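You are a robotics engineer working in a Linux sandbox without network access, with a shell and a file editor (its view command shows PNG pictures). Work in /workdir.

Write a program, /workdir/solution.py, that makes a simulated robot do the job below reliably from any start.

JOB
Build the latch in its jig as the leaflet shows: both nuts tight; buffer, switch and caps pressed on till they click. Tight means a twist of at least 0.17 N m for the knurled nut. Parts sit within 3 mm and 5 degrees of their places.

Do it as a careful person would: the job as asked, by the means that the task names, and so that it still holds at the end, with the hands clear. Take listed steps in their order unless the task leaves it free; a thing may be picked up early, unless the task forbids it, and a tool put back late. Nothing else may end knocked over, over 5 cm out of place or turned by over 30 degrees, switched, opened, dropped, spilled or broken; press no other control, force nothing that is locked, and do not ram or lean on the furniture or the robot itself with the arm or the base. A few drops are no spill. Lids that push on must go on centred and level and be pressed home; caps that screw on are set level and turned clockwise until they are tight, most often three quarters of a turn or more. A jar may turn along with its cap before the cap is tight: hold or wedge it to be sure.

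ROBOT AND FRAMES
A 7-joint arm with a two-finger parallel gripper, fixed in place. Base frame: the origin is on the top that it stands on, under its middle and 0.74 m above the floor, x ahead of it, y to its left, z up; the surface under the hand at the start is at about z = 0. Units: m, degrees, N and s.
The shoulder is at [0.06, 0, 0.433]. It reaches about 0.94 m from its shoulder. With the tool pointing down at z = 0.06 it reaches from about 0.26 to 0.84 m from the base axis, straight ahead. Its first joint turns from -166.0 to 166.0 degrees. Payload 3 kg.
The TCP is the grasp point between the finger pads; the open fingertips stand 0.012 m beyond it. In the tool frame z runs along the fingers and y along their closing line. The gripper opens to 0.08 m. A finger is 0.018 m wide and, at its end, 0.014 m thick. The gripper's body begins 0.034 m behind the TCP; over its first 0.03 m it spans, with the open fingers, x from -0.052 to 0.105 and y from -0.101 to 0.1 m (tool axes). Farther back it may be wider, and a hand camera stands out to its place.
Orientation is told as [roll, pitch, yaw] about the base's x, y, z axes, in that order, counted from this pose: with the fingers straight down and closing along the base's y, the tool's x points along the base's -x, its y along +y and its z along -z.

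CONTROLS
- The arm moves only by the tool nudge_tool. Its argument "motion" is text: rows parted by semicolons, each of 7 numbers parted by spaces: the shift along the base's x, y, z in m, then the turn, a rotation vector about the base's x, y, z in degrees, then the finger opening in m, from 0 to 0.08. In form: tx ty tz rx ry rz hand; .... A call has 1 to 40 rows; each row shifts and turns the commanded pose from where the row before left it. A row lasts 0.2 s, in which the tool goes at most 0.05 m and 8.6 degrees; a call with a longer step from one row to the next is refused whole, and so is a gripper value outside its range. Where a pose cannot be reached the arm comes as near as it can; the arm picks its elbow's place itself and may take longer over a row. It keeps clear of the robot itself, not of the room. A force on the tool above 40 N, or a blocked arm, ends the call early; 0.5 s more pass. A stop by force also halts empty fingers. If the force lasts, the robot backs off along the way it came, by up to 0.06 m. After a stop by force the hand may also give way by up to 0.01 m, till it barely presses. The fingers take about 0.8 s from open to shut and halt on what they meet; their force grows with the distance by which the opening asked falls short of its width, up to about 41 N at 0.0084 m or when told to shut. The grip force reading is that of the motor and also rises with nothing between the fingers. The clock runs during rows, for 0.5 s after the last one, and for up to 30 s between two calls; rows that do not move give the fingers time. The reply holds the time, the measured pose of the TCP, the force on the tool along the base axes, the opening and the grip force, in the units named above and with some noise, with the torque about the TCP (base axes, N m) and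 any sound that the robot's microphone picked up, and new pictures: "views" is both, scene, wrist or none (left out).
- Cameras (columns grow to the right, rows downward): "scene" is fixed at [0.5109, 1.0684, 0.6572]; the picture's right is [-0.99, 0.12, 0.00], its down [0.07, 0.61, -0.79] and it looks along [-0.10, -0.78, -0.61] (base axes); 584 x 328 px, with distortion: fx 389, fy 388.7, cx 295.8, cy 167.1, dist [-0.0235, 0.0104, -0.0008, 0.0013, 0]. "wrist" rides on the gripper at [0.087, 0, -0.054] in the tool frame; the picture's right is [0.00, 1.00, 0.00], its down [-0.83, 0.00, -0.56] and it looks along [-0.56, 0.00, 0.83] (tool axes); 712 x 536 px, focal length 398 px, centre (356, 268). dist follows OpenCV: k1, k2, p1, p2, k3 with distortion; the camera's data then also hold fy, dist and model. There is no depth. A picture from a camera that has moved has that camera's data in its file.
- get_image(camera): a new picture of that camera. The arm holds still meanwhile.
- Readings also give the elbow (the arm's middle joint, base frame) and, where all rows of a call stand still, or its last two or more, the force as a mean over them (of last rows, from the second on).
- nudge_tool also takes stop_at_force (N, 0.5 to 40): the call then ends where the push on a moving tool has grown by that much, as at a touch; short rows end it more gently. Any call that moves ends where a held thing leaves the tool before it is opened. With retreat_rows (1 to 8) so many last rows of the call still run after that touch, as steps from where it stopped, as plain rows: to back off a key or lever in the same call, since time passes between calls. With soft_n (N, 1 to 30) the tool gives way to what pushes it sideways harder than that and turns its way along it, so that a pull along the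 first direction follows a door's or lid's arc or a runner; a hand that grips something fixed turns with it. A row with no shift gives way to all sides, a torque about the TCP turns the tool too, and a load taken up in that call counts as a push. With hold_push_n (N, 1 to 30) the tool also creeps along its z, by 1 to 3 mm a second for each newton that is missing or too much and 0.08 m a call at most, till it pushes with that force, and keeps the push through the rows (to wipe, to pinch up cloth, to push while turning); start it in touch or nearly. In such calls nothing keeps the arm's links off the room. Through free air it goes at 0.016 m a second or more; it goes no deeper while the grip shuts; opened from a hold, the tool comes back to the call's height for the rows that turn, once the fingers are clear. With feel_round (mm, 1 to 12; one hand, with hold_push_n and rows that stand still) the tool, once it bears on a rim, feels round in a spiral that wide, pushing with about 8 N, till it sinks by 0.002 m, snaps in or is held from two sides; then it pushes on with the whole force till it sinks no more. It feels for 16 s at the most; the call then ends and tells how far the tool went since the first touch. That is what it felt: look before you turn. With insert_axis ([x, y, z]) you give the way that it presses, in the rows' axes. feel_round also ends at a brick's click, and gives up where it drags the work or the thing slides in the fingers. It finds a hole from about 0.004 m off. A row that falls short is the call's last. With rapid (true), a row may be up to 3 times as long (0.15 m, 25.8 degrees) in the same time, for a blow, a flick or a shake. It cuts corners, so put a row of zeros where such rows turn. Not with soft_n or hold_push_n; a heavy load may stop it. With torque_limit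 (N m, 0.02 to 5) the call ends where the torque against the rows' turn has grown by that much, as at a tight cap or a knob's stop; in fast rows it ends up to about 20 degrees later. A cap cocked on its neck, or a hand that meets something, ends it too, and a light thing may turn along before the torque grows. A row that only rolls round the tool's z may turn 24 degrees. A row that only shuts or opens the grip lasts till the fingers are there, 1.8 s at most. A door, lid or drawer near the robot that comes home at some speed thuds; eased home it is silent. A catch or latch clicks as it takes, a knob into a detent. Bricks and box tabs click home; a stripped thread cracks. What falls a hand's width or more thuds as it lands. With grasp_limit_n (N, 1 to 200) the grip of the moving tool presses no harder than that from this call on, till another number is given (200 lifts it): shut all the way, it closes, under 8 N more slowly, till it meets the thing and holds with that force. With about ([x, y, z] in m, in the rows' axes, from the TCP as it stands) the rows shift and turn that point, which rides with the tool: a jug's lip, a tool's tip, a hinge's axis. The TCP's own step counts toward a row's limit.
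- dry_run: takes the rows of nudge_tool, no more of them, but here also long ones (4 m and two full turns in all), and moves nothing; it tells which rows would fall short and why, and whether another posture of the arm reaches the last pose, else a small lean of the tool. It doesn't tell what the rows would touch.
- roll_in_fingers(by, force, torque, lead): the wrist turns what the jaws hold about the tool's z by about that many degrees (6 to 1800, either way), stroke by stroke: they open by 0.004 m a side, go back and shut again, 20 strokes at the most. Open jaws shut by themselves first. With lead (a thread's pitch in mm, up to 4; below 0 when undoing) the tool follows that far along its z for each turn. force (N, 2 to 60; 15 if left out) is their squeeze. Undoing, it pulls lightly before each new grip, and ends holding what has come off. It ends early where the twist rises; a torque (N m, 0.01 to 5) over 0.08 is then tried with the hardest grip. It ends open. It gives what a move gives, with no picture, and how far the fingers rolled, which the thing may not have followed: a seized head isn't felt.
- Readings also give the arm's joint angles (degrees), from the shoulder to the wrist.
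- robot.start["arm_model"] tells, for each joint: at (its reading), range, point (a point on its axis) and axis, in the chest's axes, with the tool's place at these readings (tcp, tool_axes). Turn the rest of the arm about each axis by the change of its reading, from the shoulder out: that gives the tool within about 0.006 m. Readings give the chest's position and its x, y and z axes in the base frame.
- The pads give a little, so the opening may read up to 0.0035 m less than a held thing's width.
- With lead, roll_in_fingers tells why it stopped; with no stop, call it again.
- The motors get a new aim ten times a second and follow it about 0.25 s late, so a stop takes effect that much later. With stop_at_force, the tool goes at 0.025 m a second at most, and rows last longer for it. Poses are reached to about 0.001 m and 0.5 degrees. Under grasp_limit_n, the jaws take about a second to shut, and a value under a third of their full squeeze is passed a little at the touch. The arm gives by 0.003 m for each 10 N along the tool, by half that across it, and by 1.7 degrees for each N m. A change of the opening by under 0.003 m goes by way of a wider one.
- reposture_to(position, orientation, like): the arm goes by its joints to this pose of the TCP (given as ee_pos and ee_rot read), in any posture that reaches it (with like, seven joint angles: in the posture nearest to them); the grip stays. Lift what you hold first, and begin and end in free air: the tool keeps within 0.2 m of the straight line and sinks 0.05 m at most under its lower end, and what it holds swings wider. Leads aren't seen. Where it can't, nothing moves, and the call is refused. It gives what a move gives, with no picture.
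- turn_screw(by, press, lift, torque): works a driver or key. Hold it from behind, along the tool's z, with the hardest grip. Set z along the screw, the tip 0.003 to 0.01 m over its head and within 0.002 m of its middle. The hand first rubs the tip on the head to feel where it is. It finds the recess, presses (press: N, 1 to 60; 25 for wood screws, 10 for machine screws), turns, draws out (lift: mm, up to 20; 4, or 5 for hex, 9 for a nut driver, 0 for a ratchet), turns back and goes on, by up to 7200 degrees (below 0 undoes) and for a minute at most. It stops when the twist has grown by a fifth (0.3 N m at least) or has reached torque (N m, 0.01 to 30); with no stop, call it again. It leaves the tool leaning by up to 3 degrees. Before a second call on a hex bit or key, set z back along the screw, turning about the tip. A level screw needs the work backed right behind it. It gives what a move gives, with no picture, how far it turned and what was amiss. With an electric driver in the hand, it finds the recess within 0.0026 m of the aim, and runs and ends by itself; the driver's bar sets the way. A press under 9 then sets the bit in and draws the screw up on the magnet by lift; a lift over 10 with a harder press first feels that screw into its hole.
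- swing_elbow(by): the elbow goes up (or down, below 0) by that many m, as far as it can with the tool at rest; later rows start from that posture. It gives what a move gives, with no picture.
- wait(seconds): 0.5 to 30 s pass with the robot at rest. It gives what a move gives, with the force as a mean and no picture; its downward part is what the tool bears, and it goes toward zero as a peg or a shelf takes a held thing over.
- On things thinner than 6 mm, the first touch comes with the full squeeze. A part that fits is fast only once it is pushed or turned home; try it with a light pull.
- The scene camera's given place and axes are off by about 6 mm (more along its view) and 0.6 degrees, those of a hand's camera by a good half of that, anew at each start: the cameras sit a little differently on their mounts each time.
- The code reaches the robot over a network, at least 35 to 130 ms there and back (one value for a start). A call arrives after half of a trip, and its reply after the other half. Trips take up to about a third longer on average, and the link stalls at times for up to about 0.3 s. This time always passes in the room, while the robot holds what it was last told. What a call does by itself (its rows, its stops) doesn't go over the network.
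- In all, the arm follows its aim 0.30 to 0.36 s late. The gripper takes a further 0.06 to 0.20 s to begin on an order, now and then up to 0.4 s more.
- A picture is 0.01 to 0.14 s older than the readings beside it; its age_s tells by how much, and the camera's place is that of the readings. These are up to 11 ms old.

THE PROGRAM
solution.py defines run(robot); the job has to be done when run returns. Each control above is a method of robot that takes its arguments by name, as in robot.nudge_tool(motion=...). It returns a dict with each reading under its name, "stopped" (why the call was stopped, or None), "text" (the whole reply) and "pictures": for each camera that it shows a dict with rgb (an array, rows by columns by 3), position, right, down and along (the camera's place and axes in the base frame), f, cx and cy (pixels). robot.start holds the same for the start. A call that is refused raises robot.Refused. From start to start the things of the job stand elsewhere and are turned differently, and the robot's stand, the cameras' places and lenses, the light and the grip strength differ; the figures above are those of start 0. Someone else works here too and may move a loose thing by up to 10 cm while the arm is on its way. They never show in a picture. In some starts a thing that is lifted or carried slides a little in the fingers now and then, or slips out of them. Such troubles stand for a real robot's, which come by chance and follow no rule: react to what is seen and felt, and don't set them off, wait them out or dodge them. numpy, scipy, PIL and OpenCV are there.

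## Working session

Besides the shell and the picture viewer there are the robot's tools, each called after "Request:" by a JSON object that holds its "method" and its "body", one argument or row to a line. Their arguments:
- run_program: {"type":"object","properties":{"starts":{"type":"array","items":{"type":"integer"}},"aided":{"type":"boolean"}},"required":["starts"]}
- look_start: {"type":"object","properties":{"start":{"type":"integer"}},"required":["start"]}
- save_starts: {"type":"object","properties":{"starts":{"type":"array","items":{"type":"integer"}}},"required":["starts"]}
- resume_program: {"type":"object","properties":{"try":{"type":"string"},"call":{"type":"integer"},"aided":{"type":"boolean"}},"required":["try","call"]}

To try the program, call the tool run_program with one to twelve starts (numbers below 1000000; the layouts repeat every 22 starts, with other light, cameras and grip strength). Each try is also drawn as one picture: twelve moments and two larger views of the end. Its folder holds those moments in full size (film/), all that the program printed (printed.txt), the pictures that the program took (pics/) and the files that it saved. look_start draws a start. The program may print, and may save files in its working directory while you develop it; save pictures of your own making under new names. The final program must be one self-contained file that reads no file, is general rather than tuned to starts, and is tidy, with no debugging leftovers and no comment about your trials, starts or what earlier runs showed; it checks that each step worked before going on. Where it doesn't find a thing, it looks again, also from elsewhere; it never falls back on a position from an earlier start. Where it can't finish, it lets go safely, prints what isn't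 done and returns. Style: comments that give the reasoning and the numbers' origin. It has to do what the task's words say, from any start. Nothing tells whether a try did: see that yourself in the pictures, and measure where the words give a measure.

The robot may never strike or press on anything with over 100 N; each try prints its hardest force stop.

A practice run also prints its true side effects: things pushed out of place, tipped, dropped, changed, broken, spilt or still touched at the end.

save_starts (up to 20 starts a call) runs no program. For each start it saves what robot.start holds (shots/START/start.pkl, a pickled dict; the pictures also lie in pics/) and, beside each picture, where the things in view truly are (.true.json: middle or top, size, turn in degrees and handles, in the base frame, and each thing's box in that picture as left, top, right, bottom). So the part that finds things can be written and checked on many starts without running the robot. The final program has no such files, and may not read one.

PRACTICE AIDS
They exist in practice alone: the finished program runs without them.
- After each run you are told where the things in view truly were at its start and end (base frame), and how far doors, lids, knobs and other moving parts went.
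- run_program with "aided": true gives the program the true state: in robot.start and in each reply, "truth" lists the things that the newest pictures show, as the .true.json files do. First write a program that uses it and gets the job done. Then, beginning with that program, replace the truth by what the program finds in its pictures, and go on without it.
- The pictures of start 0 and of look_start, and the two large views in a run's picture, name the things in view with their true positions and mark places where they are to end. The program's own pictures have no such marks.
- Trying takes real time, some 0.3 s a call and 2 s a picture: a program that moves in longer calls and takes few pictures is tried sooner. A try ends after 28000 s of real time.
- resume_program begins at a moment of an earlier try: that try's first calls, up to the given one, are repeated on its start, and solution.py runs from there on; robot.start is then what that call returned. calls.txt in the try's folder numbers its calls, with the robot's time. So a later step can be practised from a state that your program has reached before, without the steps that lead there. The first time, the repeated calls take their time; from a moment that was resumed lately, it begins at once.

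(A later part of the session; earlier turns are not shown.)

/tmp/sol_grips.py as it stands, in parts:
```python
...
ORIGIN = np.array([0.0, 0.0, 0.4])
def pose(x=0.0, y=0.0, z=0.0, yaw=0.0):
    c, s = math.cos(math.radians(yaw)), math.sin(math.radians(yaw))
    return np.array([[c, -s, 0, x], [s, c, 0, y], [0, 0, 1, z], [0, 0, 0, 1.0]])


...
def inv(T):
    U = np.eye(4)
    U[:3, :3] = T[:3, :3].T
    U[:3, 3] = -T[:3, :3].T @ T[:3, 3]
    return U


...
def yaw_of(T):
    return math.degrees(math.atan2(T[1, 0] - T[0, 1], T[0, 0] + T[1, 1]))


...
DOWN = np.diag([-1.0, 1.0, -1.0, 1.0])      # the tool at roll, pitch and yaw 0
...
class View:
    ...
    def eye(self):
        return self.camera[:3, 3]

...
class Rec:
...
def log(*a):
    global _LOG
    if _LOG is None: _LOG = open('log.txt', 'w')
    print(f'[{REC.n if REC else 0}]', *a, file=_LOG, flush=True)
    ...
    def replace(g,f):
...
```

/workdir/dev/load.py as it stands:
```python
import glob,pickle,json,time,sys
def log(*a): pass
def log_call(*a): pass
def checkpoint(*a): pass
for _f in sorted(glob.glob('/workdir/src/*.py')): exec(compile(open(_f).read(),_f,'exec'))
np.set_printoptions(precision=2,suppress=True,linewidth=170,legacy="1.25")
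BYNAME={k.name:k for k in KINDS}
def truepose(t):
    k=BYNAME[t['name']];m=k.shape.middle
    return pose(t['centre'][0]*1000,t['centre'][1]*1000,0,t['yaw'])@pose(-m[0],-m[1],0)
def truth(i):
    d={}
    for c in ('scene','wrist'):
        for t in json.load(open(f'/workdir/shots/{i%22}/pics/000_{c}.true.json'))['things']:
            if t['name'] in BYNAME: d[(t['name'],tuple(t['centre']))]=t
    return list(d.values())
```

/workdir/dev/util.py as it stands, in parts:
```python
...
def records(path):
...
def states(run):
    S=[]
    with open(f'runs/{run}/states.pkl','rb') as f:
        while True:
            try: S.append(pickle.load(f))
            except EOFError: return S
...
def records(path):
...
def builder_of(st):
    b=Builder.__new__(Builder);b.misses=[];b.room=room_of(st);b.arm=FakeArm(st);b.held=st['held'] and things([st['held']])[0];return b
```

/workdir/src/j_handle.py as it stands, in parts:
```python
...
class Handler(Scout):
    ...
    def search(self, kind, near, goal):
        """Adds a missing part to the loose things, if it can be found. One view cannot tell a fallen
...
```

```bash
cd /workdir && cat src/c_kit.py; ls; ls -d runs/* 2>/dev/null | tail; cat dev/sum.sh; cat dev/mk_state.py dev/main_mech.py dev/main_until.py
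```

```text
# ---------------------------------------------------------------------------------------------
# The kit. Sizes are measured from calibrated close views of the parts and by touch, to about 0.2 mm.
# The jig's frame is the leaflet's "from above" picture: x to the right, y away from the label,
# origin on the bench under the jig's middle. A part's own frame is parallel to it when assembled.
# ---------------------------------------------------------------------------------------------

DECK = 20.0                                    # top of the jig
SHEET = 3.0                                    # thickness of both plates and of the lever
DOWELS = [(-45, 19), (57, 15)]                 # locate the back plate on the jig
STRIKER = (-4, -12)
STUDS = [(-61, 9), (60, -13)]
PIVOTS = [(-28, 2), (30, 6)]
BUFFER_PIN = (-4, 17)
SWITCH_PINS = [(-62, -17), (-50, -17)]
PAWL_PIN = (-13, -16)                          # from the pawl's pivot
LEVER_ANGLE = 50.9                             # the line from the pawl's pin through its pivot
LABEL = (-45, -50.15, 45, -37.15)


def pin(x, y, r, z0, z1, chamfer):
    return Turned(x, y, (r, z0), (r, z1 - chamfer), (r - chamfer, z1), (0, z1))


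def tube(r, bore, height):
    """Its edges are rounded, so its outlines lie a little inside the true ends."""
    return Turned(0, 0, (r, 0.2), (r, height - 0.3), (bore, height - 0.3), (bore, 0.2))


def along_lever(points):
    return [tuple(p[:2]) for p in apply(pose(yaw=LEVER_ANGLE), [(x, y, 0) for x, y in points])]


PLATE = (arc(66.8, -22.8, 6, -90, 0, 4) + arc(66.8, 22.8, 6, 0, 90, 4) + arc(-66.8, 22.8, 6, 90, 180, 4)
         + arc(-66.8, -22.8, 6, 180, 270, 4) + [(-15.8, -28.8), (-10.8, -20.8)] + arc(*STRIKER, 6.8, 180, 0, 9)
         + [(2.8, -20.8), (7.8, -28.8)])
CLAW = [(-13.5, -0.2), (-11.6, -9.1), (-2.9, -18.6), (6.3, -25.8), (16.2, -28.8), (35.9, -28.6), (37.7, -25.9),
        (37.9, -20.2), (22.1, -20.2), (18.9, -18.1), (17.5, -13.8), (18.7, -9.9), (21.7, -7.7), (33.0, -7.2),
        (34.6, -5.2), (32.0, 0.8), (17.9, 5.8), (8.8, 11.9), (0.0, 13.8), (-8.8, 9.7)]
PAWL = arc(0, 0, 11.75, 0, 160, 10) + [(-18.1, -13.3), (-26.7, -13.3), (-26.9, -16.6), (-21.9, -21.8),
                                       (-11.2, -21.7), (8.9, -8.1), (15.9, -9.7), (17.7, -4.0)]
LEVER = along_lever(arc(-20.6, 0, 6.2, 98, 262, 9) + arc(0, 0, 9.2, 262, 273, 2)
                    + arc(40.1, 0, 6.9, 273, 447, 9) + arc(0, 0, 9.2, 87, 98, 2))

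# The jig's edges are rounded, so only its outlines count, and those lie 0.3 mm inside the block.
JIG = Shape(Prism(0.3, DECK - 0.3, rectangle(-104.5, -51.55, 104.5, 51.55)), pin(*STRIKER, 4.95, DECK, 37, 1.7),
            *[pin(*p, 3.95, DECK, 29, 1.7) for p in DOWELS],
            marks=[Prism(DECK + 0.35, DECK + 0.4, rectangle(*LABEL))], step=1.5, creases=False)
BOLTS = Shape(*[Turned(x, y, (7.5, DECK), (7.5, DECK + 1.5), (5.8, DECK + 1.5), (5.8, DECK + 7), (0, DECK + 7))
                for x in (-92, 92) for y in (-39, 39)], step=1.5)

# The leaflet is an A3 card (420 mm wide) that leans back on a prop; its frame lies in the middle
# of its lower edge, with y towards the prop.
LEAFLET_WIDTH, LEAFLET_HEIGHT, LEAFLET_LEAN, LEAFLET_DEPTH = 420.0, 268.0, 25.0, 195.0


class Grip:
    """Where the pads take a part, in its own frame."""

    def __init__(self, x, y, angle, width, tip, early=0.0, aside=0.0):
        self.place = np.array([x, y, 0.0])
        self.angle = angle       # of the closing line; None on something round
        self.width = width
        self.tip = tip           # height of the fingertips over the part's foot
        self.early = early       # how far above its seat it may be let go if the fingers lack room
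        self.aside = aside       # how far from the pads' middle it is held


class Kind:
    def __init__(self, name, count, colour, period, shape, grips, spare_grips=(), dark=None, reversible=False):
        self.name, self.count, self.colour, self.shape = name, count, colour, shape
        self.dark = dark                       # tells the two plates apart, which share an outline
        self.period = period                   # degrees after which it looks the same; 0 if round
        self.reversible = reversible           # whether it is the same upside down
        self.grips = list(grips)               # leave room for the fingers in the latch
        self.spare_grips = list(spare_grips)   # only for moving it to a better spot on the bench; the surest first


BACK = Kind("back plate", 1, "grey", 360, Shape(
    Prism(0, SHEET, PLATE, *[hole(*p, 4.75) for p in DOWELS]), Prism(SHEET, 20.8, rectangle(-35.7, 26.3, 45.6, 28.8)),
    *[pin(*p, 2.9, SHEET, 37.2, 1.0) for p in STUDS],
    pin(*PIVOTS[0], 2.95, SHEET, 34.3, 1.2), pin(*PIVOTS[1], 2.95, SHEET, 37.2, 1.2),
    *[pin(*p, 2.4, SHEET, 10.8, 0.6) for p in SWITCH_PINS + [BUFFER_PIN]], step=1.3),
    [Grip(12, 27.55, 90, SHEET, 5)],
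    [Grip(*p, None, 6, 15) for p in PIVOTS], dark=True)
SWITCH = Kind("sensor switch", 1, "blue", 180, Shape(
    Prism(0.1, 15.9, rectangle(-11.8, -6.3, 11.8, 6.3)),
    *[Prism(15.9, 18.7, rectangle(x - 2, -0.4, x + 2, 0.4)) for x in (-7, 0, 7)], step=0.7),
    [Grip(0, 0, 0, 24, 3)], [Grip(0, 0, 90, 12.6, 3)])
# At the buffer's place a finger only just fits between the plate's wall and the left pivot, off centre.
BUFFER = Kind("rubber buffer", 1, "red", 0,
              Shape(Turned(0, 0, (6.95, 0.3), (6.95, 12.6), (5.45, 15.1), (0, 15.1)), step=0.7),
              [Grip(0, 0, None, 14, 6.5, aside=side) for side in (1.6, -1.6)])
BUSH = Kind("flanged bush", 2, "brass", 0, Shape(
    Turned(0, 0, (10, 0), (10, 2), (6.5, 2), (6.5, 18.5), (5.55, 19.5), (3.3, 19.5), (3.3, 0)), step=0.7),
    [Grip(0, 0, None, 13, 8, early=8)])
# Only the claw's long diagonal leaves room for the fingers, and one of them then stands over a dowel:
# the claw is let go just above its seat, by when it is well on its bush and round the striker.
# Its spare grips are between two long parallel sides and between two corners; the pads would squeeze a taper out.
FORK = Kind("forked claw", 1, "grey", 360, Shape(Prism(0, 8.8, CLAW, hole(0, 0, 7.05))),
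            [Grip(13.4, -9.6, 141, 58.8, 2, early=6)], [Grip(17.2, -11.7, 72, 33.6, 2), Grip(10.7, -1.7, 174, 48.4, 2)])
CATCH = Kind("pawl", 1, "brass", 360, Shape(Prism(0, 8.8, PAWL, hole(0, 0, 7.05)), pin(*PAWL_PIN, 2.45, 8.8, 27, 1.1)),
             [Grip(*PAWL_PIN, None, 5, 14)],
             [Grip(-4.4, -10.6, 36, 43.5, 2), Grip(4.2, 0.1, 108, 25.9, 2), Grip(-8.2, -7.3, 132, 23.1, 2)])
SPRING = Kind("coil spring", 2, "brass", 0, Shape(tube(9.45, 7.1, 8.8), step=0.7),
              [Grip(0, 0, None, 19, 2, early=5)], reversible=True)
SLEEVE = Kind("spacer sleeve", 2, "grey", 0, Shape(tube(7, 3.3, 19.8), step=0.7),
              [Grip(0, 0, None, 14, 9)], reversible=True)
COVER = Kind("cover plate", 1, "grey", 360, Shape(
    Prism(0, SHEET, PLATE, *[hole(*p, 3.95) for p in STUDS + PIVOTS], hole(*np.add(PIVOTS[1], PAWL_PIN), 5.85)),
    Prism(SHEET, 20, rectangle(-22, 26.5, 17.8, 28.8)), step=1.3),
    [Grip(-2, 27.65, 90, SHEET, 5)], [Grip(-2, 27.65, 0, 40, 5)], dark=False)
# A nut is held by its upper half, so that the turning fingers pass over the left pivot.
NUT = Kind("knurled nut", 2, "grey", 0, Shape(
    Turned(0, 0, (8, 0), (8, 5), (12, 5), (12, 14.9), (3.5, 14.9), (3.5, 0)), step=0.8),
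    [Grip(0, 0, None, 24, 9)])
RELEASE = Kind("release lever", 1, "red", 360, Shape(
    Prism(0, SHEET, LEVER, hole(0, 0, 3.85), hole(*PAWL_PIN, 3.4)),
    Prism(SHEET, 20.5, along_lever(rectangle(29.6, -1.3, 44.4, 1.3)))),
    [Grip(*along_lever([(37, 0)])[0], LEVER_ANGLE + 90, SHEET, 5)],
    [Grip(*along_lever([(37, 0)])[0], LEVER_ANGLE, 15, 5)])
CAP = Kind("push cap", 2, "orange", 0,
           Shape(Turned(0, 0, (7.95, 0.3), (7.95, 11.5), (5.9, 14.5), (0, 14.5)), step=0.7), [Grip(0, 0, None, 16, 4)])
KINDS = [BACK, SWITCH, BUFFER, BUSH, FORK, CATCH, SPRING, SLEEVE, COVER, NUT, RELEASE, CAP]
__pycache__
build.sh
clean.sh
dev
pics
runs
shots
solution.py
src
start0
runs/057_start0
runs/058_start0
runs/059_start1015
runs/059_start76
runs/059_start77
runs/059_start78
runs/059_start79
runs/059_start80
runs/059_start90
runs/059_start91
#!/bin/bash
cd /workdir; date
for d in runs/$1_start*; do echo "== $d snaps $(grep -c 'heard: snap' $d/log.txt) asides $(grep -c ' aside ' $d/log.txt)"; grep -E "TROUBLE|MISSED|pop|crack|CRASH|twists|DONE|GAVE|examined|reposture|gave way|pressed again|hooked|stopped: .*(40 N|blocked)" $d/log.txt | sed -E 's/(twists [0-9.]+ [0-9.]+).*/\1/' | cut -c1-170; done
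import pickle,sys,base64,zlib
run,call=sys.argv[1],int(sys.argv[2])
S=[]
with open(f'runs/{run}/states.pkl','rb') as f:
    while True:
        try: S.append(pickle.load(f))
        except EOFError: break
print([(n,t) for n,t,_ in S])
d=[s for n,t,s in S if n==call][-1]
open('dev/state.py','w').write(f'STATE=pickle.loads(zlib.decompress(base64.b64decode({base64.b64encode(zlib.compress(pickle.dumps(d)))!r})))\n')
def run(robot):
    try: s=begin(robot)
    except Trouble as e: log('GAVE UP survey',e); print('gave up',e); return
    try: s.build()
    except Trouble as e: log('GAVE UP',e); print('gave up',e)
    except TimeUp: return
    except Exception: log('CRASH',traceback.format_exc()); print('CRASH'); return
    else: log('DONE',s.arm.reply['time'])
    s.withdraw()
def run(robot):
    global STEPS
    s=begin(robot)
    STEPS=STEPS[:s.done+UNTIL]
    try: s.build()
    except Trouble as e: log('GAVE UP',e); print('gave up',e)
    except Exception: log('CRASH',traceback.format_exc()); print('CRASH'); return
    else: log('DONE',s.arm.reply['time'])
    s.withdraw()
UNTIL=1
```

```bash
cd /workdir && grep -n "seat rubber\|rubber" runs/059_start91/log.txt | head -20; awk '/approach rubber/{f=1} f{print; n++} n>70{exit}' runs/059_start91/log.txt | cut -c1-220
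```

```text
2:[28] [('push cap', [-31.0, 527.0], 0.87), ('push cap', [144.0, 643.0], 0.93), ('coil spring', [49.0, 549.0], 0.86), ('release lever', [97.0, 375.0], 0.93), ('pawl', [15.0, 234.0], 0.85), ('forked claw', [147.0, 240.0], 0.82), ('knurled nut', [-85.0, 380.0], 0.71), ('knurled nut', [423.0, 119.0], 0.78), ('back plate', [133.0, 765.0], 0.85), ('rubber buffer', [47.0, 497.0], 0.95), ('flanged bush', [11.0, 662.0], 0.93), ('sensor switch', [53.0, 633.0], 0.9), ('spacer sleeve', [103.0, 624.0], 0.9), ('flanged bush', [229.0, 645.0], 0.89), ('cover plate', [287.0, 475.0], 0.92), ('coil spring', [336.0, 355.0], 0.88), ('spacer sleeve', [350.0, 569.0], 0.84)]
31:[60] approach rubber buffer False True [497.75  91.34  18.5  -71.34   0.     0.  ] 14 22.0 [97.1, 34.2, -4.0, 133.3, 10.3, 12.6, 63.6]
32:[60]   seen rubber buffer [-0.06  0.32  0.  ] [ 0. -0.  0.] 0.97
33:[62] approach rubber buffer True True [498.08  91.35  18.5  -71.35  -0.     0.  ] 14 22.0 [95.7, 42.4, -2.4, 129.4, 10.9, 8.4, 63.0]
34:[62]   seen rubber buffer [0.15 0.19 0.  ] [ 0. -0.  0.] 0.98
41:[69] checkpoint seat rubber buffer
50:[77] TROUBLE the rubber buffer did not click [196.3 504.7  40.2] 12.9 
53:[82] aside rubber buffer lean 0 [480.46  89.35  16.54 -90.18  -0.95  -0.11] [ 0.77  0.97 10.46] [-1.0, -0.2, -1.4]
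54:[87] approach rubber buffer False True [481.28  89.12  18.2  -69.98   0.     0.  ] 14 22.0 [94.2, 33.2, -3.4, 136.2, 9.2, 10.7, 63.1]
55:[87]   seen rubber buffer [1.03 1.27 0.  ] [ 0. -0.  0.] 0.36
56:[93]   stray rubber buffer (array([196.79, 504.14,  30.7 ]), 0, 0.06)
57:[93]   stray rubber buffer (array([ 66.7 , 481.39,  16.77]), 4, 0.73)
58:[93] examined rubber buffer [ 66. 481.   7.] 3 (array([ 66.63, 481.22,  16.83]), 0, 0.73, False)
59:[95] approach rubber buffer False True [479.83  89.29  27.63 154.42   0.    -0.  ] 14 22.0 [54.6, 36.7, 27.0, 133.2, -51.0, 20.5, -117.7]
60:[95]   seen rubber buffer [-0.16  0.1   0.03] [ 1.13  0.34 -0.01] 0.9
61:[97] approach rubber buffer True True [479.71  89.3   27.64 154.39   0.35  -1.12] 14 22.0 [60.6, 43.9, 19.4, 129.0, -58.9, 15.0, -111.0]
62:[97]   seen rubber buffer [ 0.1 -0.5 -0. ] [1.32 0.32 0.17] 0.86
64:[98] MISSED rubber buffer [ 1.31 -1.03  9.8 ] 22.2
65:[105]   stray rubber buffer (array([196.79, 504.14,  30.7 ]), 0, 0.06)
66:[105]   stray rubber buffer (array([ 66.55, 481.35,  17.03]), 3, 0.72)
[60] approach rubber buffer False True [497.75  91.34  18.5  -71.34   0.     0.  ] 14 22.0 [97.1, 34.2, -4.0, 133.3, 10.3, 12.6, 63.6]
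[60]   seen rubber buffer [-0.06  0.32  0.  ] [ 0. -0.  0.] 0.97
[62] approach rubber buffer True True [498.08  91.35  18.5  -71.35  -0.     0.  ] 14 22.0 [95.7, 42.4, -2.4, 129.4, 10.9, 8.4, 63.0]
[62]   seen rubber buffer [0.15 0.19 0.  ] [ 0. -0.  0.] 0.98
[63]   at grasp [-1.23  0.47 -0.3 ] None
[64] shut 12.9 14 40.1 [0.3, -0.4, 0.3] middle [-0.53  0.21 11.07] moved [1.08 1.06 0.  ] [-0.  0. -0.] 0.85
[67]   grip 12.9 [ 0.   -0.25  1.  ] moved [ 0.02  0.06 -0.2 ] [0.2  0.91 0.  ] 0.88
[67]   plate [ 0.26 -0.16] 0.24 0.81 581
[67] over [521.99  74.87  41.57 -74.54  -0.9   -0.34] early 0.0 room 0.5 [84.4, 35.8, -7.2, 128.5, 15.0, 16.4, 63.9]
[69] seat err [0.11 0.61 6.83] [-0.18 -0.15 -0.12] [1.1, 0.0, 0.6] height 6.8
[69] checkpoint seat rubber buffer
[70]   grip 12.9 [0. 0. 0.] moved [ 0.02 -0.07  0.06] [0.08 0.16 0.  ] 0.78
[71]    stopped: stopped in row 3: it sank and bears again, or is held from two sides; the commanded pose is now the measured one
[71] felt err (tool axes) [ 0.86  0.92 -1.44] height 1.4
[72] press 8 42.800000000000004 [0.1, -2.9, 6.4] False
[73] press 12 42.2 [-1.1, -6.3, 13.3] False
[74] press 16 41.7 [0.0, -6.0, 15.3] False
[75] press 22 40.699999999999996 [0.2, -9.3, 22.1] False
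[76] press 28 40.199999999999996 [0.6, -10.2, 27.1] False
[77] TROUBLE the rubber buffer did not click [196.3 504.7  40.2] 12.9 
[77] checkpoint trouble
[81]   grip 12.9 [ 0.   -1.75  0.  ] moved [ 0.    0.09 -1.79] [-0.05 -0.16  0.  ] 0.95
[82] aside rubber buffer lean 0 [480.46  89.35  16.54 -90.18  -0.95  -0.11] [ 0.77  0.97 10.46] [-1.0, -0.2, -1.4]
[87] approach rubber buffer False True [481.28  89.12  18.2  -69.98   0.     0.  ] 14 22.0 [94.2, 33.2, -3.4, 136.2, 9.2, 10.7, 63.1]
[87]   seen rubber buffer [1.03 1.27 0.  ] [ 0. -0.  0.] 0.36
[93]   stray rubber buffer (array([196.79, 504.14,  30.7 ]), 0, 0.06)
[93]   stray rubber buffer (array([ 66.7 , 481.39,  16.77]), 4, 0.73)
[93] examined rubber buffer [ 66. 481.   7.] 3 (array([ 66.63, 481.22,  16.83]), 0, 0.73, False)
[95] approach rubber buffer False True [479.83  89.29  27.63 154.42   0.    -0.  ] 14 22.0 [54.6, 36.7, 27.0, 133.2, -51.0, 20.5, -117.7]
[95]   seen rubber buffer [-0.16  0.1   0.03] [ 1.13  0.34 -0.01] 0.9
[97] approach rubber buffer True True [479.71  89.3   27.64 154.39   0.35  -1.12] 14 22.0 [60.6, 43.9, 19.4, 129.0, -58.9, 15.0, -111.0]
[97]   seen rubber buffer [ 0.1 -0.5 -0. ] [1.32 0.32 0.17] 0.86
[98]   at grasp [ 1.31 -1.03  9.8 ] stopped in row 5: the force on the tool changed by as much as was asked; the commanded pose now lies on the row's line, as far along as the tool got
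[98] MISSED rubber buffer [ 1.31 -1.03  9.8 ] 22.2
[105]   stray rubber buffer (array([196.79, 504.14,  30.7 ]), 0, 0.06)
[105]   stray rubber buffer (array([ 66.55, 481.35,  17.03]), 3, 0.72)
[105] examined rubber buffer [ 67. 481.  17.] 3 (array([ 66.49, 481.21,  17.  ]), 0, 0.72, False)
[107] approach rubber buffer False True [481.97  89.06  27.8  -63.18   0.    -0.  ] 14 22.0 [93.1, 31.6, -2.7, 136.6, 7.4, 12.0, 57.5]
[107]   seen rubber buffer [0.2  0.07 0.02] [1.24 0.26 0.24] 1.06
[109]    stopped: stopped in row 4: the force on the tool passed its limit at 40 N (the readings are from after the stop); the commanded pose is now the measured one
[109] TROUBLE the arm was stopped on its way: stopped in row 4: the force on the tool passed its limit at 40 N (the readings are from after the stop); the commanded pose is now the measured one [ 67.6 480.6  51.3] 22.3 
[109] checkpoint trouble
[113] approach rubber buffer False True [481.82  89.03  27.83 -62.91   0.28  -1.23] 14 22.0 [92.6, 31.6, -2.2, 137.5, 7.7, 10.0, 57.1]
[113]   seen rubber buffer [-0.98  1.95  0.02] [ 0.91  0.16 -0.37] 1.06
[115] approach rubber buffer True True [483.57  89.14  27.86 -63.39   0.44  -2.14] 14 22.0 [91.5, 39.9, -0.7, 134.3, 8.5, 3.7, 56.8]
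[115]   seen rubber buffer [-0.18  0.5   0.11] [ 1.09 -0.12 -0.1 ] 1.08
[116]   at grasp [ 1.37 -0.81  9.53] stopped in row 6: the force on the tool changed by as much as was asked; the commanded pose now lies on the row's line, as far along as the tool got
[116] MISSED rubber buffer [ 1.37 -0.81  9.53] 22.3
[123]   stray rubber buffer (array([196.79, 504.14,  30.7 ]), 0, 0.06)
[123]   stray rubber buffer (array([ 61.94, 490.08,  17.29]), 4, 0.74)
[123] examined rubber buffer [ 66. 484.  17.] 3 (array([ 61.86, 489.94,  17.46]), 0, 0.74, False)
[125] approach rubber buffer False True [488.55  89.87  28.26 150.87   0.    -0.  ] 14 22.0 [54.7, 38.0, 27.8, 131.5, -51.1, 21.4, -114.3]
[125]   seen rubber buffer [0.19 0.   0.04] [ 1.15  0.23 -0.22] 0.9
[127] approach rubber buffer True True [488.34  89.85  28.27 150.68   0.23  -1.15] 14 22.0 [60.6, 44.4, 20.5, 127.7, -58.7, 16.2, -107.7]
[127]   seen rubber buffer [ 0.04 -0.14 -0.01] [ 1.28  0.19 -0.05] 0.8
[128]   at grasp [0.92 0.64 9.67] stopped in row 6: the force on the tool changed by as much as was asked; the commanded pose now lies on the row's line, as far along as the tool got
[128] MISSED rubber buffer [0.92 0.64 9.67] 22.0
[136]   stray rubber buffer (array([198.05, 503.8 ,  32.41]), 1, 0.06)
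[136]   stray rubber buffer (array([ 61.81, 490.1 ,  17.04]), 4, 0.69)
[136] examined rubber buffer [ 62. 490.  17.] 3 (array([ 61.74, 489.96,  16.91]), 0, 0.69, False)
[138] approach rubber buffer False True [490.64  89.63  27.71 -64.66   0.    -0.  ] 14 22.0 [93.2, 32.2, -2.6, 135.1, 5.8, 12.9, 60.6]
[138]   seen rubber buffer [0.51 0.29 0.03] [1.64 0.39 0.3 ] 1.06
[141]    resync [1.34 0.8  0.45]
[141] approach rubber buffer True True [490.64  89.56  27.75 -64.3    0.4   -1.64] 14 22.0 [89.0, 39.6, 1.2, 133.4, 6.5, 4.1, 57.7]
[141]   seen rubber buffer [-0.22  1.37  0.11] [ 1.   -0.09 -1.16] 1.06
[142]    stopped: stopped in row 3: the force on the tool passed its limit at 42 N (the readings are from after the stop); the commanded pose is now the measured one
[142]   at grasp [-0.34 -0.18 22.43] stopped in row 3: the force on the tool passed its limit at 42 N (the readings are from after the stop); the commanded pose is now the measured one
[142] MISSED rubber buffer [-0.34 -0.18 22.43] 23.400000000000002
[149]   stray rubber buffer (array([195.52, 504.77,  29.39]), 1, 0.05)
[149]   stray rubber buffer (array([ 59.81, 495.5 ,  17.19]), 4, 0.73)
[149] examined rubber buffer [ 62. 492.  17.] 3 (array([ 59.81, 495.5 ,  17.19]), 4, 0.73, False)
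```

```bash
cd /workdir && cat dev/rec.py; for r in 059_start79 059_start1015; do echo == $r; awk '/approach rubber/{f=1} f{print; n++} /placed rubber/{exit}' runs/$r/log.txt | grep -v "^#" | cut -c1-200 | head -60; done
```

```text
# ---- development only ----
import pickle, time, traceback, zlib, base64, os
np.set_printoptions(precision=2, suppress=True, linewidth=170, legacy='1.25')
class TimeUp(Exception): pass
class Rec:
    CAP = 4200
    def __init__(s, robot):
        s._r = robot; s.start = robot.start; s.Refused = robot.Refused; s.n = 0; s.t0 = time.time()
        s._f = open('rec.pkl', 'wb'); s._dump(('start', {}, robot.start))
    def _dump(s, x):
        name, kw, r = x
        if isinstance(r, dict) and r.get('pictures'):
            r = dict(r); P = {}
            for c, p in r['pictures'].items():
                f = f'im{s.n:04d}{c[0]}.jpg'; cv2.imwrite(f, np.ascontiguousarray(p['rgb'][..., ::-1]), [cv2.IMWRITE_JPEG_QUALITY, 98, cv2.IMWRITE_JPEG_SAMPLING_FACTOR, cv2.IMWRITE_JPEG_SAMPLING_FACTOR_444]); P[c] = {**p, 'rgb': f}
            r['pictures'] = P
        pickle.dump((name, kw, r), s._f); s._f.flush()
    def __getattr__(s, name):
        f = getattr(s._r, name)
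        def g(**kw):
            s.n += 1
            if time.time() - s.t0 > s.CAP: log('TIME UP'); raise TimeUp()
            try: r = f(**kw)
            except s.Refused as e:
                s._dump((name, kw, 'REFUSED ' + str(e))); log('refused', name, e); raise
            s._dump((name, kw, r)); return r
        return g
_LOG = None; REC = None
def log(*a):
    global _LOG
    if _LOG is None: _LOG = open('log.txt', 'w')
    print(f'[{REC.n if REC else 0}]', *a, file=_LOG, flush=True)
def state_of(s):
    T=lambda t:(KINDS.index(t.kind),t.at,t.score,t.detail)
    g=s.grasp
    return dict(jig=s.room.jig,leaflet=s.room.leaflet,loose=[T(t) for t in s.room.loose],fitted=[T(t) for t in s.room.fitted],held=s.held and T(s.held),
        gm=s.arm.given_mount,me=s.arm.mount_error,aim=s.arm.aim,opening=s.arm.opening,bench=s.bench_colour,grasp=g and (dict(vars(g.grip)),g.tool,g.opening,g.direct),doubt=s.doubt,done=s.done)
def checkpoint(s,tag,**extra):
    with open('states.pkl','ab') as f: pickle.dump((REC.n,tag,{**state_of(s),**extra}),f)
    log('checkpoint',tag)
def restore(cls,robot,d):
    robot.start=dict(robot.start); robot.start['pictures']=robot._r.get_image(camera='wrist')['pictures'] if not (robot.start.get('pictures') or {}).get('wrist') else robot.start['pictures']
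    s=cls(robot);T=lambda t:Thing(KINDS[t[0]],*t[1:])
    s.room.jig=d['jig'];s.room.place_leaflet(d['leaflet']);s.room.loose=[T(t) for t in d['loose']];s.room.fitted=[T(t) for t in d['fitted']];s.held=d['held'] and T(d['held'])
    s.arm.given_mount=d['gm'];s.arm.mount_error=d['me'];s.arm.opening=d['opening'];s.arm.aim=d.get('aim',s.arm.aim);s.bench_colour=d['bench'];s.doubt=d.get('doubt');s.done=len(s.room.fitted)
    if d.get('grasp'):
        g=Grip(0,0,0,0,0);vars(g).update(d['grasp'][0]);s.grasp=Grasp(g,d['grasp'][1]);s.grasp.opening,s.grasp.direct=d['grasp'][2:]
    return s
STATE=None
def log_call(arm,control,heard):
    if heard: log('  ',heard)
    st=arm.reply['stopped']
    if st and 'force on the tool changed' not in st: log('   stopped:',st[:150])
def begin(robot):
    global REC
    REC = robot = Rec(robot)
    if STATE: return restore(Builder,robot,STATE)
    s=Builder(robot); s.survey(); m=s.arm.mount_error
    log('jig',s.room.jig[:3,3],yaw_of(s.room.jig),m[:3,3],turn_between(np.eye(4),m))
    log([(t.kind.name,t.middle[:2].round().tolist(),round(float(t.score),2)) for t in s.room.loose])
    checkpoint(s,'survey')
    return s
== 059_start79
[64] approach rubber buffer False True [310.97  43.01  18.5   46.99   0.     0.  ] 14 22.0 [44.4, 25.3, -4.0, 164.9, -10.1, -10.4, -39.1]
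[64]   seen rubber buffer [ 0.09  0.84 -0.  ] [ 0. -0. -0.] 0.97
[66] approach rubber buffer True True [311.42  43.15  18.5   36.85   0.    -0.  ] 14 22.0 [44.5, 37.6, -2.4, 159.7, -5.3, -17.4, -32.6]
[66]   seen rubber buffer [ 0.02 -0.08 -0.  ] [0. 0. 0.] 0.97
[67]   at grasp [ 0.77  0.01 -0.2 ] None
[68] shut 13.5 14 22.7 [0.1, -0.3, 0.9] middle [-3.12 -0.82 10.42] moved [1.15 1.53 0.  ] [ 0.  0. -0.] 0.86
[71]   grip 13.1 [0. 0. 0.] moved [ 0.01  0.04 -0.07] [-0.2   0.04  0.  ] 0.88
[71]   plate [-0.11 -0.26] 0.33 0.79 581
[71] over [455.49  32.34  41.04  53.06   0.03  -0.15] early 0.0 room 1.0 [26.9, 30.8, 3.3, 141.1, -11.7, 8.1, -43.6]
[73] seat err [-1.35  0.56  6.96] [-0.01  0.01 -0.  ] [0.2, 0.2, -0.1] height 7.0
[73] checkpoint seat rubber buffer
[74]   grip 13.1 [0. 0. 0.] moved [ 0.02 -0.1   0.02] [0.05 0.02 0.  ] 0.76
[75]    stopped: stopped in row 3: it sank and bears again, or is held from two sides; the commanded pose is now the measured one
[75] felt err (tool axes) [ 1.74  2.61 -6.16] height 6.1
[76] press 8 47.1 [-2.1, -2.1, 8.9] False
[77] press 12 46.900000000000006 [-3.2, -1.5, 10.7] False
[78] press 16 46.8 [-2.4, -2.4, 15.5] False
[79] press 22 44.50000000000001 [-1.7, -4.4, 19.9] False
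[80] press 28 39.1 [2.6, 0.5, 21.5] False
[81] TROUBLE the rubber buffer did not click [445.4 244.1  39. ] 13.100000000000001 
[81] checkpoint trouble
[85]   grip 13.0 [ 0.   -2.25 -8.  ] moved [-0.    0.18 -2.11] [ 0.1  -8.3  -0.01] 0.83
[87] aside rubber buffer lean 0 [480.48  13.55  15.67  72.63  -7.78   2.48] [ 0.1  -0.31 -1.57] [0.7, -0.1, 0.8]
[92] approach rubber buffer False True [481.67  13.73  18.2   72.19   0.     0.  ] 14 22.0 [5.6, 33.3, 5.4, 135.6, -16.2, 11.8, -60.3]
[92]   seen rubber buffer [-0.48 -1.94  0.3 ] [0. 0. 0.] 0.98
[94] approach rubber buffer True True [480.74  13.52  18.5   72.4    0.    -0.  ] 14 22.0 [7.9, 41.4, 2.6, 132.5, -17.6, 6.6, -58.9]
[94]   seen rubber buffer [-0.25 -0.32 -0.  ] [ 0. -0.  0.] 0.97
[95]   at grasp [0.84 0.11 0.1 ] None
[96] shut 12.9 14 23.1 [-1.0, 0.1, 0.4] middle [-3.2  -0.78 10.55] moved [1.27 1.69 0.  ] [ 0. -0. -0.] 0.97
[99]   grip 12.9 [0. 0. 0.] moved [ 0.    0.07 -0.04] [ 0.25 -0.19  0.  ] 0.97
[99]   plate [-0.26 -0.67] 0.02 0.78 589
[99] over [455.25  32.29  41.22  52.8   -0.21   0.52] early 0.0 room 0.8 [25.3, 30.6, 4.2, 140.9, -14.9, 9.0, -42.0]
[101] seat err [0.77 1.48 5.38] [-0.02  0.02  0.11] [3.0, 2.6, -2.0] height 5.4
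[101] checkpoint seat rubber buffer
[102]   grip 12.9 [0. 0. 0.] moved [ 0.02 -0.13  0.02] [-0.01  0.11  0.  ] 0.92
[103]    heard: snap
[103]    stopped: stopped in row 3: it sank and bears again, or is held from two sides; the commanded pose is now the measured one
[103] felt err (tool axes) [-1.96 -0.81  0.8 ] height -0.9
[107] placed rubber buffer [0.09 0.91] 4.85 like 0.74 216.5
== 059_start1015
[78] approach rubber buffer False True [497.54  91.41  18.5  -71.41   0.     0.  ] 14 22.0 [99.9, 34.3, -6.1, 133.1, 15.2, 13.0, 60.2]
[78]   seen rubber buffer [ 0.57 -0.05  0.  ] [ 0. -0.  0.] 0.97
[80] approach rubber buffer True True [497.47  91.35  18.5  -71.35  -0.     0.  ] 14 22.0 [97.9, 42.8, -3.5, 129.1, 16.2, 8.4, 59.5]
[80]   seen rubber buffer [-0.51  0.08 -0.  ] [ 0. -0.  0.] 0.98
[81]   at grasp [-0.79  0.69  1.1 ] None
[82] shut 13.0 14 35.2 [-0.1, -0.1, -0.8] middle [ 0.32 -0.16 11.72] moved [ 0.3   0.75 -0.  ] [-0. -0.  0.] 0.94
[85]   grip 13.0 [0. 0. 0.] moved [-0.02  0.1   0.09] [ 0.53 -0.37 -0.  ] 0.97
[85]   plate [-0.21 -0.38] 0.38 0.73 584
[85] over [522.48  74.82  42.51 -74.44   0.44  -0.52] early 0.0 room -0.3 [86.9, 36.4, -9.3, 127.8, 19.1, 17.0, 60.6]
[87] seat err [0.07 0.15 6.99] [-0.12 -0.09  0.02] [0.3, 0.5, 0.8] height 7.0
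[87] checkpoint seat rubber buffer
[88]   grip 13.0 [0. 0. 0.] moved [ 0.01 -0.07  0.01] [-0.01  0.07 -0.  ] 0.86
[89]    stopped: stopped in row 3: it sank and bears again, or is held from two sides; the commanded pose is now the measured one
[89] felt err (tool axes) [-0.13 -1.19 -5.8 ] height 5.8
[90] press 8 46.5 [-0.1, -2.9, 6.6] False
[91] press 12 44.1 [-1.0, -3.8, 9.9] False
[92] press 16 42.2 [-2.0, -4.3, 14.5] False
[93] press 22 42.1 [-2.2, -7.3, 21.2] False
[94]    heard: snap
[94] press 28 41.7 [-2.9, -10.3, 28.9] True
[98] placed rubber buffer [0.7  0.71] 69.23 like 0.77 192.2
```

```bash
cd /workdir && cat dev/util.py; cat src/d_hand.py; cat > /tmp/buf.py <<'E'
import glob,re,sys
for d in sorted(glob.glob('runs/0[3-5]*_start*')):
    try: L=open(d+'/log.txt').read().splitlines()
    except: continue
    for i,l in enumerate(L):
        if 'checkpoint seat rubber buffer' in l:
            out=[]
            m=re.search(r'room (\S+)',L[i-2]+L[i-3]); h=re.search(r'height (\S+)',L[i-1])
            for k in L[i+1:i+16]:
                if 'felt' in k: out.append('felt '+k.split('axes)')[-1].replace('height','h'))
                elif '] press ' in k:
                    mm=re.search(r'press (\d+) (\S+) (\[.*\]) (\w+)',k); out.append(f"{mm[1]}:{float(mm[2]):.1f}{'*' if mm[4]=='True' else ''}"); last=mm[3]
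                elif 'snap' in k and not any(':' in o for o in out): out.append('SNAP')
                elif 'placed' in k or 'TROUBLE' in k:
                    out.append('T' if 'TROUBLE' in k else ''); break
            print(d[5:], m and m[1], h and h[1], ' '.join(out))
E
python3 /tmp/buf.py | cut -c1-150
```

```text
exec(open('/workdir/dev/load.py').read())
def overlay(view,items,img=None,z=1,screens=(),col=(255,0,255)):
    img=view.rgb.copy() if img is None else img
    if z!=1 and img.shape[0]==view.rgb.shape[0]: img=cv2.resize(img,None,fx=z,fy=z,interpolation=cv2.INTER_CUBIC)
    for shape,at in items:
        k,o=view.edges_of(shape,at,screens)
        if len(k):
          for p in (view.project(apply(at,shape.points[k]))+0.5)*z-0.5: cv2.circle(img,(int(round(p[0])),int(round(p[1]))),0,col,-1)
    return img
def mkview(v):
    rgb=cv2.imdecode(v[0],1);return View(dict(rgb=rgb,f=398.1,cx=356.,cy=268.),v[1].copy(),v[2],v[3])
def survey(path):
    d=pickle.load(open(path+'/survey.pkl','rb'));d['views']=[mkview(v) for v in d['views']];return d
def save(name,ims,cols=2):
    ims=list(ims);h=max(i.shape[0] for i in ims);w=max(i.shape[1] for i in ims)
    ims=[cv2.copyMakeBorder(i,0,h-i.shape[0],0,w-i.shape[1],cv2.BORDER_CONSTANT) for i in ims]
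    while len(ims)%cols: ims.append(ims[0]*0)
    cv2.imwrite(name,np.vstack([np.hstack(ims[r:r+cols]) for r in range(0,len(ims),cols)])[...,::-1])
def records(path):
    out=[]
    with open(path+'/rec.pkl','rb') as f:
        while True:
            try: n,kw,r=pickle.load(f)
            except EOFError: return out
            if isinstance(r,dict) and r.get('pictures'):
                for p in r['pictures'].values(): p['rgb']=cv2.imdecode(p['rgb'],1)
            out.append((n,kw,r))
def states(run):
    S=[]
    with open(f'runs/{run}/states.pkl','rb') as f:
        while True:
            try: S.append(pickle.load(f))
            except EOFError: return S
def viewat(R,i,st):
    r=R[i][2];p=r['pictures']['wrist'];g=camera_pose(p);return View(p,g@st['me'],g@inv(st['gm']),next(x[2]['grip_width'] for x in R[i::-1] if isinstance(x[2],dict) and 'grip_width' in x[2])*1000)
def records(path):
    out=[]
    if not path.startswith('runs'): path='runs/'+path
    with open(path+'/rec.pkl','rb') as f:
        while True:
            try: n,kw,r=pickle.load(f)
            except EOFError: return out
            if isinstance(r,dict) and r.get('pictures'):
                for p in r['pictures'].values(): p['file']=path+'/'+p['rgb'] if isinstance(p['rgb'],str) else None
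            out.append((n,kw,r))
def viewat(R,i,st):
    r=R[i][2];p=dict(r['pictures']['wrist']);p['rgb']=cv2.imread(p['file'])[...,::-1] if p['file'] else cv2.imdecode(p['rgb'],1)
    g=camera_pose(p);v=View(p,g@st['me'],g@inv(st['gm']),next(x[2]['grip_width'] for x in R[i::-1] if isinstance(x[2],dict) and 'grip_width' in x[2])*1000)
    v.sort_colours(st['bench']);return v
def things(L): return [Thing(KINDS[t[0]],*t[1:]) for t in L]
def room_of(st):
    r=Room();r.jig=st['jig'];r.place_leaflet(st['leaflet']);r.loose=things(st['loose']);r.fitted=things(st['fitted']);return r
class FakeArm:
    def __init__(s,st): s.tool=s.aim=st['aim'];s.given_mount=st['gm']
def builder_of(st):
    b=Builder.__new__(Builder);b.misses=[];b.room=room_of(st);b.arm=FakeArm(st);b.held=st['held'] and things([st['held']])[0];return b
# ---------------------------------------------------------------------------------------------
# The hand, as boxes in the tool frame (z along the fingers). The fingers and the first 30 mm of
# the body follow the data sheet; the rest is measured from scene pictures.
# ---------------------------------------------------------------------------------------------

FINGERTIP = 12.0          # how far the fingertips stand beyond the TCP
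WIDEST = 80.0
SWING = 12.0              # coming off a part, the fingers open about this much wider for a moment, whatever is asked
DOWN = np.diag([-1.0, 1.0, -1.0, 1.0])      # the tool at roll, pitch and yaw 0
BODY = np.array([((-22, -101, -60), (22, 101, -34)), ((-28, -101, -113), (28, 101, -60)),
                 ((-52, -18, -83), (-28, 18, -44)),                                         # electronics box
                 ((74, -15, -86), (110, 15, -47)), ((28, -12, -104), (84, 12, -68)),        # camera and its arm
                 ((-48, -48, -260), (48, 48, -113)), ((-25, -94, -155), (25, 0, -113))])    # flange and guiding grip
# A finger is a tip block and a bar that slants outward from it: (inner y, outer y, upper z, lower z).
FINGER = [(0, 14.3, -6, FINGERTIP), (8, 18, -11, -6), (11, 21.5, -17, -11), (14, 26, -24, -17), (18, 30, -34, -24)]


def finger_boxes(opening):
    w = opening / 2
    return np.array([((-9, min(side * (w + a), side * (w + b)), top), (9, max(side * (w + a), side * (w + b)), bottom))
                     for a, b, top, bottom in FINGER for side in (1, -1)])


def hand_boxes(opening):
    return np.vstack([finger_boxes(opening), BODY])


def corners_of(boxes):
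    return boxes[..., list(itertools.product((0, 1), repeat=3)), (0, 1, 2)]


def behind_boxes(points, eye, boxes):
    """Which points any of these boxes (same frame) hides from the eye."""
    way = eye - points
    way[np.abs(way) < 1e-6] = 1e-6
    t = (boxes[:, :, None] - points) / way
    return (np.maximum(t.min(1).max(2), 0) < np.minimum(t.max(1).min(2), 1)).any(0)
030_start50 0.4 7.7 SNAP felt  [-0.72  0.43  0.68] h -0.7 
031_start46 0.4 7.7 SNAP felt  [ 0.27 -0.21 -0.35] h 0.3 
031_start56 1.4 7.3 SNAP felt  [-0.82 -0.39  1.71] h -1.7 
031_start57 0.1 6.9 SNAP felt  [-0.44 -0.38  1.11] h -1.0 
031_start58 0.8 -0.4 
031_start59 0.7 7.3 SNAP felt  [-1.27 -0.2   0.4 ] h -0.5 
031_start60 0.8 6.6 SNAP felt  [-0.35 -0.19  0.41] h -0.4 
031_start61 1.2 -0.7 
031_start62 1.3 7.0 SNAP felt  [-1.44 -0.6   0.87] h -1.0 
034_start63 -0.2 6.8 felt  [-0.12 -0.66 -3.76] h 3.7 8:42.3 12:41.8* 
034_start64 1.0 6.6 SNAP felt  [-0.33 -0.19  0.35] h -0.1 
034_start65 0.7 7.4 SNAP felt  [-1.59 -0.89  1.38] h -1.5 
034_start66 0.9 6.6 SNAP felt  [-0.52 -0.36  0.43] h -0.4 
034_start67 0.2 7.8 SNAP felt  [-0.94 -0.44  0.33] h -0.3 
034_start68 1.1 6.5 SNAP felt  [-0.82  0.01  0.63] h -0.7 
034_start70 0.6 7.7 felt  [-0.05  0.   -0.08] h 0.1 8:40.9 12:40.7 16:40.2* 
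048_start1015 1.3 6.8 SNAP felt  [-0.27 -0.01  0.62] h -0.6 
048_start63 0.8 7.1 SNAP felt  [-1.67 -0.66  0.91] h -1.0 
048_start69 0.7 7.1 SNAP felt  [0.05 0.48 0.92] h -0.9 
048_start71 -0.3 6.9 SNAP felt  [-2.26 -0.12  2.31] h -2.3 
048_start72 0.1 6.9 SNAP felt  [-1.42 -0.23  0.63] h -0.6 
048_start73 -0.1 6.1 SNAP felt  [-0.34 -0.23  0.64] h -0.7 
048_start74 -0.2 11.1 felt  [ 1.45  0.05 -0.05] h 0.0 8:41.9 12:41.7 16:41.3 22:41.0* 
048_start75 0.5 7.7 SNAP felt  [-1.48 -0.55  0.26] h -0.3 
059_start1015 -0.3 7.0 felt  [-0.13 -1.19 -5.8 ] h 5.8 8:46.5 12:44.1 16:42.2 22:42.1 28:41.7* 
059_start76 1.5 7.3 SNAP felt  [-1.11  0.31  0.91] h -0.9 
059_start77 -0.4 7.5 SNAP felt  [-0.78  0.01  0.98] h -1.0 
059_start78 0.7 6.6 SNAP felt  [-2.44  0.16  1.74] h -1.8 
059_start79 1.0 7.0 felt  [ 1.74  2.61 -6.16] h 6.1 8:47.1 12:46.9 16:46.8 22:44.5 28:39.1 T
059_start79 0.8 5.4 SNAP felt  [-1.96 -0.81  0.8 ] h -0.9 
059_start80 1.3 6.0 SNAP felt  [-1.02 -0.78  0.9 ] h -0.9 
059_start90 0.5 5.7 SNAP felt  [-1.3   0.31  0.93] h -0.9 
059_start91 0.5 6.8 felt  [ 0.86  0.92 -1.44] h 1.4 8:42.8 12:42.2 16:41.7 22:40.7 28:40.2 T
```

```bash
cd /workdir && cat > /tmp/a.py <<'E'
exec(open('/workdir/dev/util.py').read())
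R=records('059_start91')
for i in range(68,80):
    n,kw,r=R[i]
    print(i,n,{k:v for k,v in kw.items() if k!='motion'}, kw.get('motion','')[:80])
    print('   ',r['ee_pos'],r['ee_rot'],r['force'],r['wrist_torque'],r['grip_width'],r['grasp_force'],[l for l in r['text'].splitlines() if l.startswith('heard') or 'sank' in l or 'touch' in l])
print(R[71][2]['text'])
S=states('059_start91')
st=[s for n,t,s in S if n==69][-1]
print(st['jig'][:3,3],yaw_of(st['jig']))
b=builder_of(st)
plate=b.room.fitted[0].at
for i in range(69,78):
    r=R[i][2]
    T=np.eye(4);T[:3,:3]=Rotation.from_euler('xyz',r['ee_rot'],degrees=True).as_matrix()
    T=pose(*np.array(r['ee_pos'])*1000-ORIGIN)@T@DOWN
    L=inv(plate)@T
    print(i,L[:3,3].round(2),round(yaw_of(L@DOWN),1),'buffer',(L@b.held.at)[:3,3].round(2),'F',(plate[:3,:3].T@r['force']).round(1),'M',(plate[:3,:3].T@r['wrist_torque']).round(2))
E
OMP_NUM_THREADS=1 python3 /tmp/a.py; ls runs/059_start91 | grep -v "^im"; ls runs/059_start91/film; cat runs/059_start91/printed.txt
```

```text
68 nudge_tool {'views': 'none', 'stop_at_force': 4.0} 0.001000 0.000000 -0.001000 0.205891 -0.909008 0.191471 0.000000; 0.000000 0.000
    [0.1968, 0.505, 0.0551] [-0.1, -1.1, 0.2] [-0.4, 0.2, 0.1] [-0.02, -0.07, -0.02] 0.0129 39.9 []
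69 nudge_tool {'views': 'none', 'stop_at_force': 4.0} 0.000000 -0.001000 -0.000500 -0.000000 0.000000 0.000000 0.000000; -0.001000 0.0
    [0.1964, 0.5045, 0.0488] [-0.1, -1.1, 0.2] [1.1, 0.0, 0.6] [0.0, -0.01, -0.01] 0.0129 39.4 []
70 get_image {'camera': 'wrist'} 
calls.txt
film
film.png
log.txt
pics
printed.txt
rec.pkl
solution.py
states.pkl
00_0s.png
01_32s.png
02_54s.png
03_77s.png
04_106s.png
05_139s.png
06_174s.png
07_208s.png
08_262s.png
09_329s.png
10_395s.png
11_479s.png
gave up the rubber buffer could not be put in its placeTraceback (most recent call last):
  File "/tmp/a.py", line 6, in <module>
    print('   ',r['ee_pos'],r['ee_rot'],r['force'],r['wrist_torque'],r['grip_width'],r['grasp_force'],[l for l in r['text'].splitlines() if l.startswith('heard') or 'sank' in l or 'touch' in l])
                ~^^^^^^^^^^
KeyError: 'ee_pos'
```

```bash
cd /workdir && sed -i "s/^    print('   ',r\['ee_pos'\]/    if 'ee_pos' in r: print('   ',r['ee_pos']/; s/^    r=R\[i\]\[2\]$/    r=R[i][2]\n    if 'ee_pos' not in r: continue/" /tmp/a.py && OMP_NUM_THREADS=1 python3 /tmp/a.py | cut -c1-250
```

```text
68 nudge_tool {'views': 'none', 'stop_at_force': 4.0} 0.001000 0.000000 -0.001000 0.205891 -0.909008 0.191471 0.000000; 0.000000 0.000
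    [0.1968, 0.505, 0.0551] [-0.1, -1.1, 0.2] [-0.4, 0.2, 0.1] [-0.02, -0.07, -0.02] 0.0129 39.9 []
69 nudge_tool {'views': 'none', 'stop_at_force': 4.0} 0.000000 -0.001000 -0.000500 -0.000000 0.000000 0.000000 0.000000; -0.001000 0.0
    [0.1964, 0.5045, 0.0488] [-0.1, -1.1, 0.2] [1.1, 0.0, 0.6] [0.0, -0.01, -0.01] 0.0129 39.4 []
70 get_image {'camera': 'wrist'} 
71 nudge_tool {'views': 'none', 'hold_push_n': 15, 'feel_round': 3, 'insert_axis': [0, 0, -1]} 0.000000 -0.000000 0.000000 0.000000 0.000000 0.000000 0.000000; 0.000000 0.0000
    [0.1954, 0.5048, 0.0434] [-1.3, -1.4, -0.9] [2.0, 0.0, 0.9] [-0.02, 0.04, 0.01] 0.0129 40.3 ['the tool went since the first touch: [-0.0012, 0.0004, -0.0054]', 'stopped in row 3: it sank and bears again, or is held from two sides; the commanded p
72 nudge_tool {'views': 'none', 'hold_push_n': 8} -0.000400 0.000200 0.000000 0.000000 0.000000 0.000000 0.000000; 0.000000 0.0000
    [0.1954, 0.5048, 0.0432] [-1.3, -1.3, -0.9] [0.1, -2.9, 6.4] [-0.08, 0.07, 0.01] 0.0129 39.6 []
73 nudge_tool {'views': 'none', 'hold_push_n': 12} 0.000000 0.000000 0.000000 0.000000 0.000000 0.000000 0.000000; 0.000000 0.00000
    [0.1953, 0.5047, 0.0426] [-1.3, -1.3, -0.9] [-1.1, -6.3, 13.3] [-0.06, 0.12, -0.02] 0.0129 39.8 []
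74 nudge_tool {'views': 'none', 'hold_push_n': 16} 0.000000 0.000000 0.000000 0.000000 0.000000 0.000000 0.000000; 0.000000 0.00000
    [0.1956, 0.5047, 0.0421] [-1.3, -1.3, -0.9] [0.0, -6.0, 15.3] [-0.11, 0.13, 0.02] 0.0129 39.9 []
75 nudge_tool {'views': 'none', 'hold_push_n': 22} 0.000000 0.000000 0.000000 0.000000 0.000000 0.000000 0.000000; 0.000000 0.00000
    [0.1962, 0.5048, 0.0411] [-1.2, -1.3, -0.9] [0.2, -9.3, 22.1] [-0.08, 0.1, 0.05] 0.0129 40.6 []
76 nudge_tool {'views': 'none', 'hold_push_n': 28} 0.000000 0.000000 0.000000 0.000000 0.000000 0.000000 0.000000; 0.000000 0.00000
    [0.1963, 0.5048, 0.0406] [-1.1, -1.4, -0.7] [0.6, -10.2, 27.1] [-0.11, 0.11, 0.12] 0.0129 40.3 []
77 nudge_tool {'views': 'none'} 0.000000 0.000000 0.007130 -0.000000 0.000000 0.000000 0.000000
    [0.1963, 0.5047, 0.0406] [-1.1, -1.4, -0.7] [4.8, -4.3, 11.0] [-0.1, 0.03, 0.12] 0.0129 40.1 []
78 nudge_tool {'views': 'none'} 0.000000 0.000000 0.000000 0.000000 0.000000 0.000000 0.000000
    [0.1962, 0.5047, 0.0406] [-1.1, -1.4, -0.7] [4.9, -5.2, 10.7] [-0.08, 0.05, 0.11] 0.0129 39.8 []
79 nudge_tool {'views': 'none'} 0.000000 0.000000 0.003857 0.000000 0.000000 0.000000 0.000000; 0.000000 0.00000
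    [0.195, 0.5043, 0.0915] [-1.1, -1.5, -0.8] [0.1, -0.2, -3.1] [0.02, -0.05, 0.03] 0.0129 39.9 []
time: 139.3
ee_pos: [0.1954, 0.5048, 0.0434]
ee_rot: [-1.3, -1.4, -0.9]
force: [2.0, 0.0, 0.9]
mean force: [1.39, -1.75, 8.12]
wrist_torque: [-0.02, 0.04, 0.01]
grip_width: 0.0129
grasp_force: 40.3
joint angles: [85.3, 43.3, -7.5, 124.5, 15.0, 14.0, 66.1]
elbow: [0.0973, 0.2743, 0.6081]
joints allow a turn about the tool's z of: [80.0, -330.0]
the tool went since the first touch: [-0.0012, 0.0004, -0.0054]
chest position: [0.0, 0.0003, 0.4329]
chest axes: [[1.0, 0.0, 0.0], [0.0, 1.0, 0.0], [0.0, 0.0, 1.0]]
stopped in row 3: it sank and bears again, or is held from two sides; the commanded pose is now the measured one
[179.97 500.31   0.  ] -89.91593317889053
69 [-4.36 16.61 28.4 ] 89.9 buffer [-4.55 17.17  9.83] F [0.  1.1 0.6] M [ 0.01 -0.   -0.01]
71 [-4.66 15.61 23.  ] 88.8 buffer [-4.45 16.26  4.44] F [0.  2.  0.9] M [-0.04 -0.02  0.01]
72 [-4.66 15.61 22.8 ] 88.8 buffer [-4.46 16.23  4.23] F [2.9 0.1 6.4] M [-0.07 -0.08  0.01]
73 [-4.56 15.51 22.2 ] 88.8 buffer [-4.36 16.13  3.63] F [ 6.3 -1.1 13.3] M [-0.12 -0.06 -0.02]
74 [-4.56 15.81 21.7 ] 88.8 buffer [-4.35 16.43  3.13] F [ 6.  -0.  15.3] M [-0.13 -0.11  0.02]
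75 [-4.66 16.41 20.7 ] 88.8 buffer [-4.48 17.03  2.13] F [ 9.3  0.1 22.1] M [-0.1  -0.08  0.05]
76 [-4.66 16.51 20.2 ] 89.0 buffer [-4.52 17.16  1.64] F [10.2  0.5 27.1] M [-0.11 -0.11  0.12]
77 [-4.56 16.51 20.2 ] 89.0 buffer [-4.42 17.16  1.64] F [ 4.3  4.8 11. ] M [-0.03 -0.1   0.12]
```

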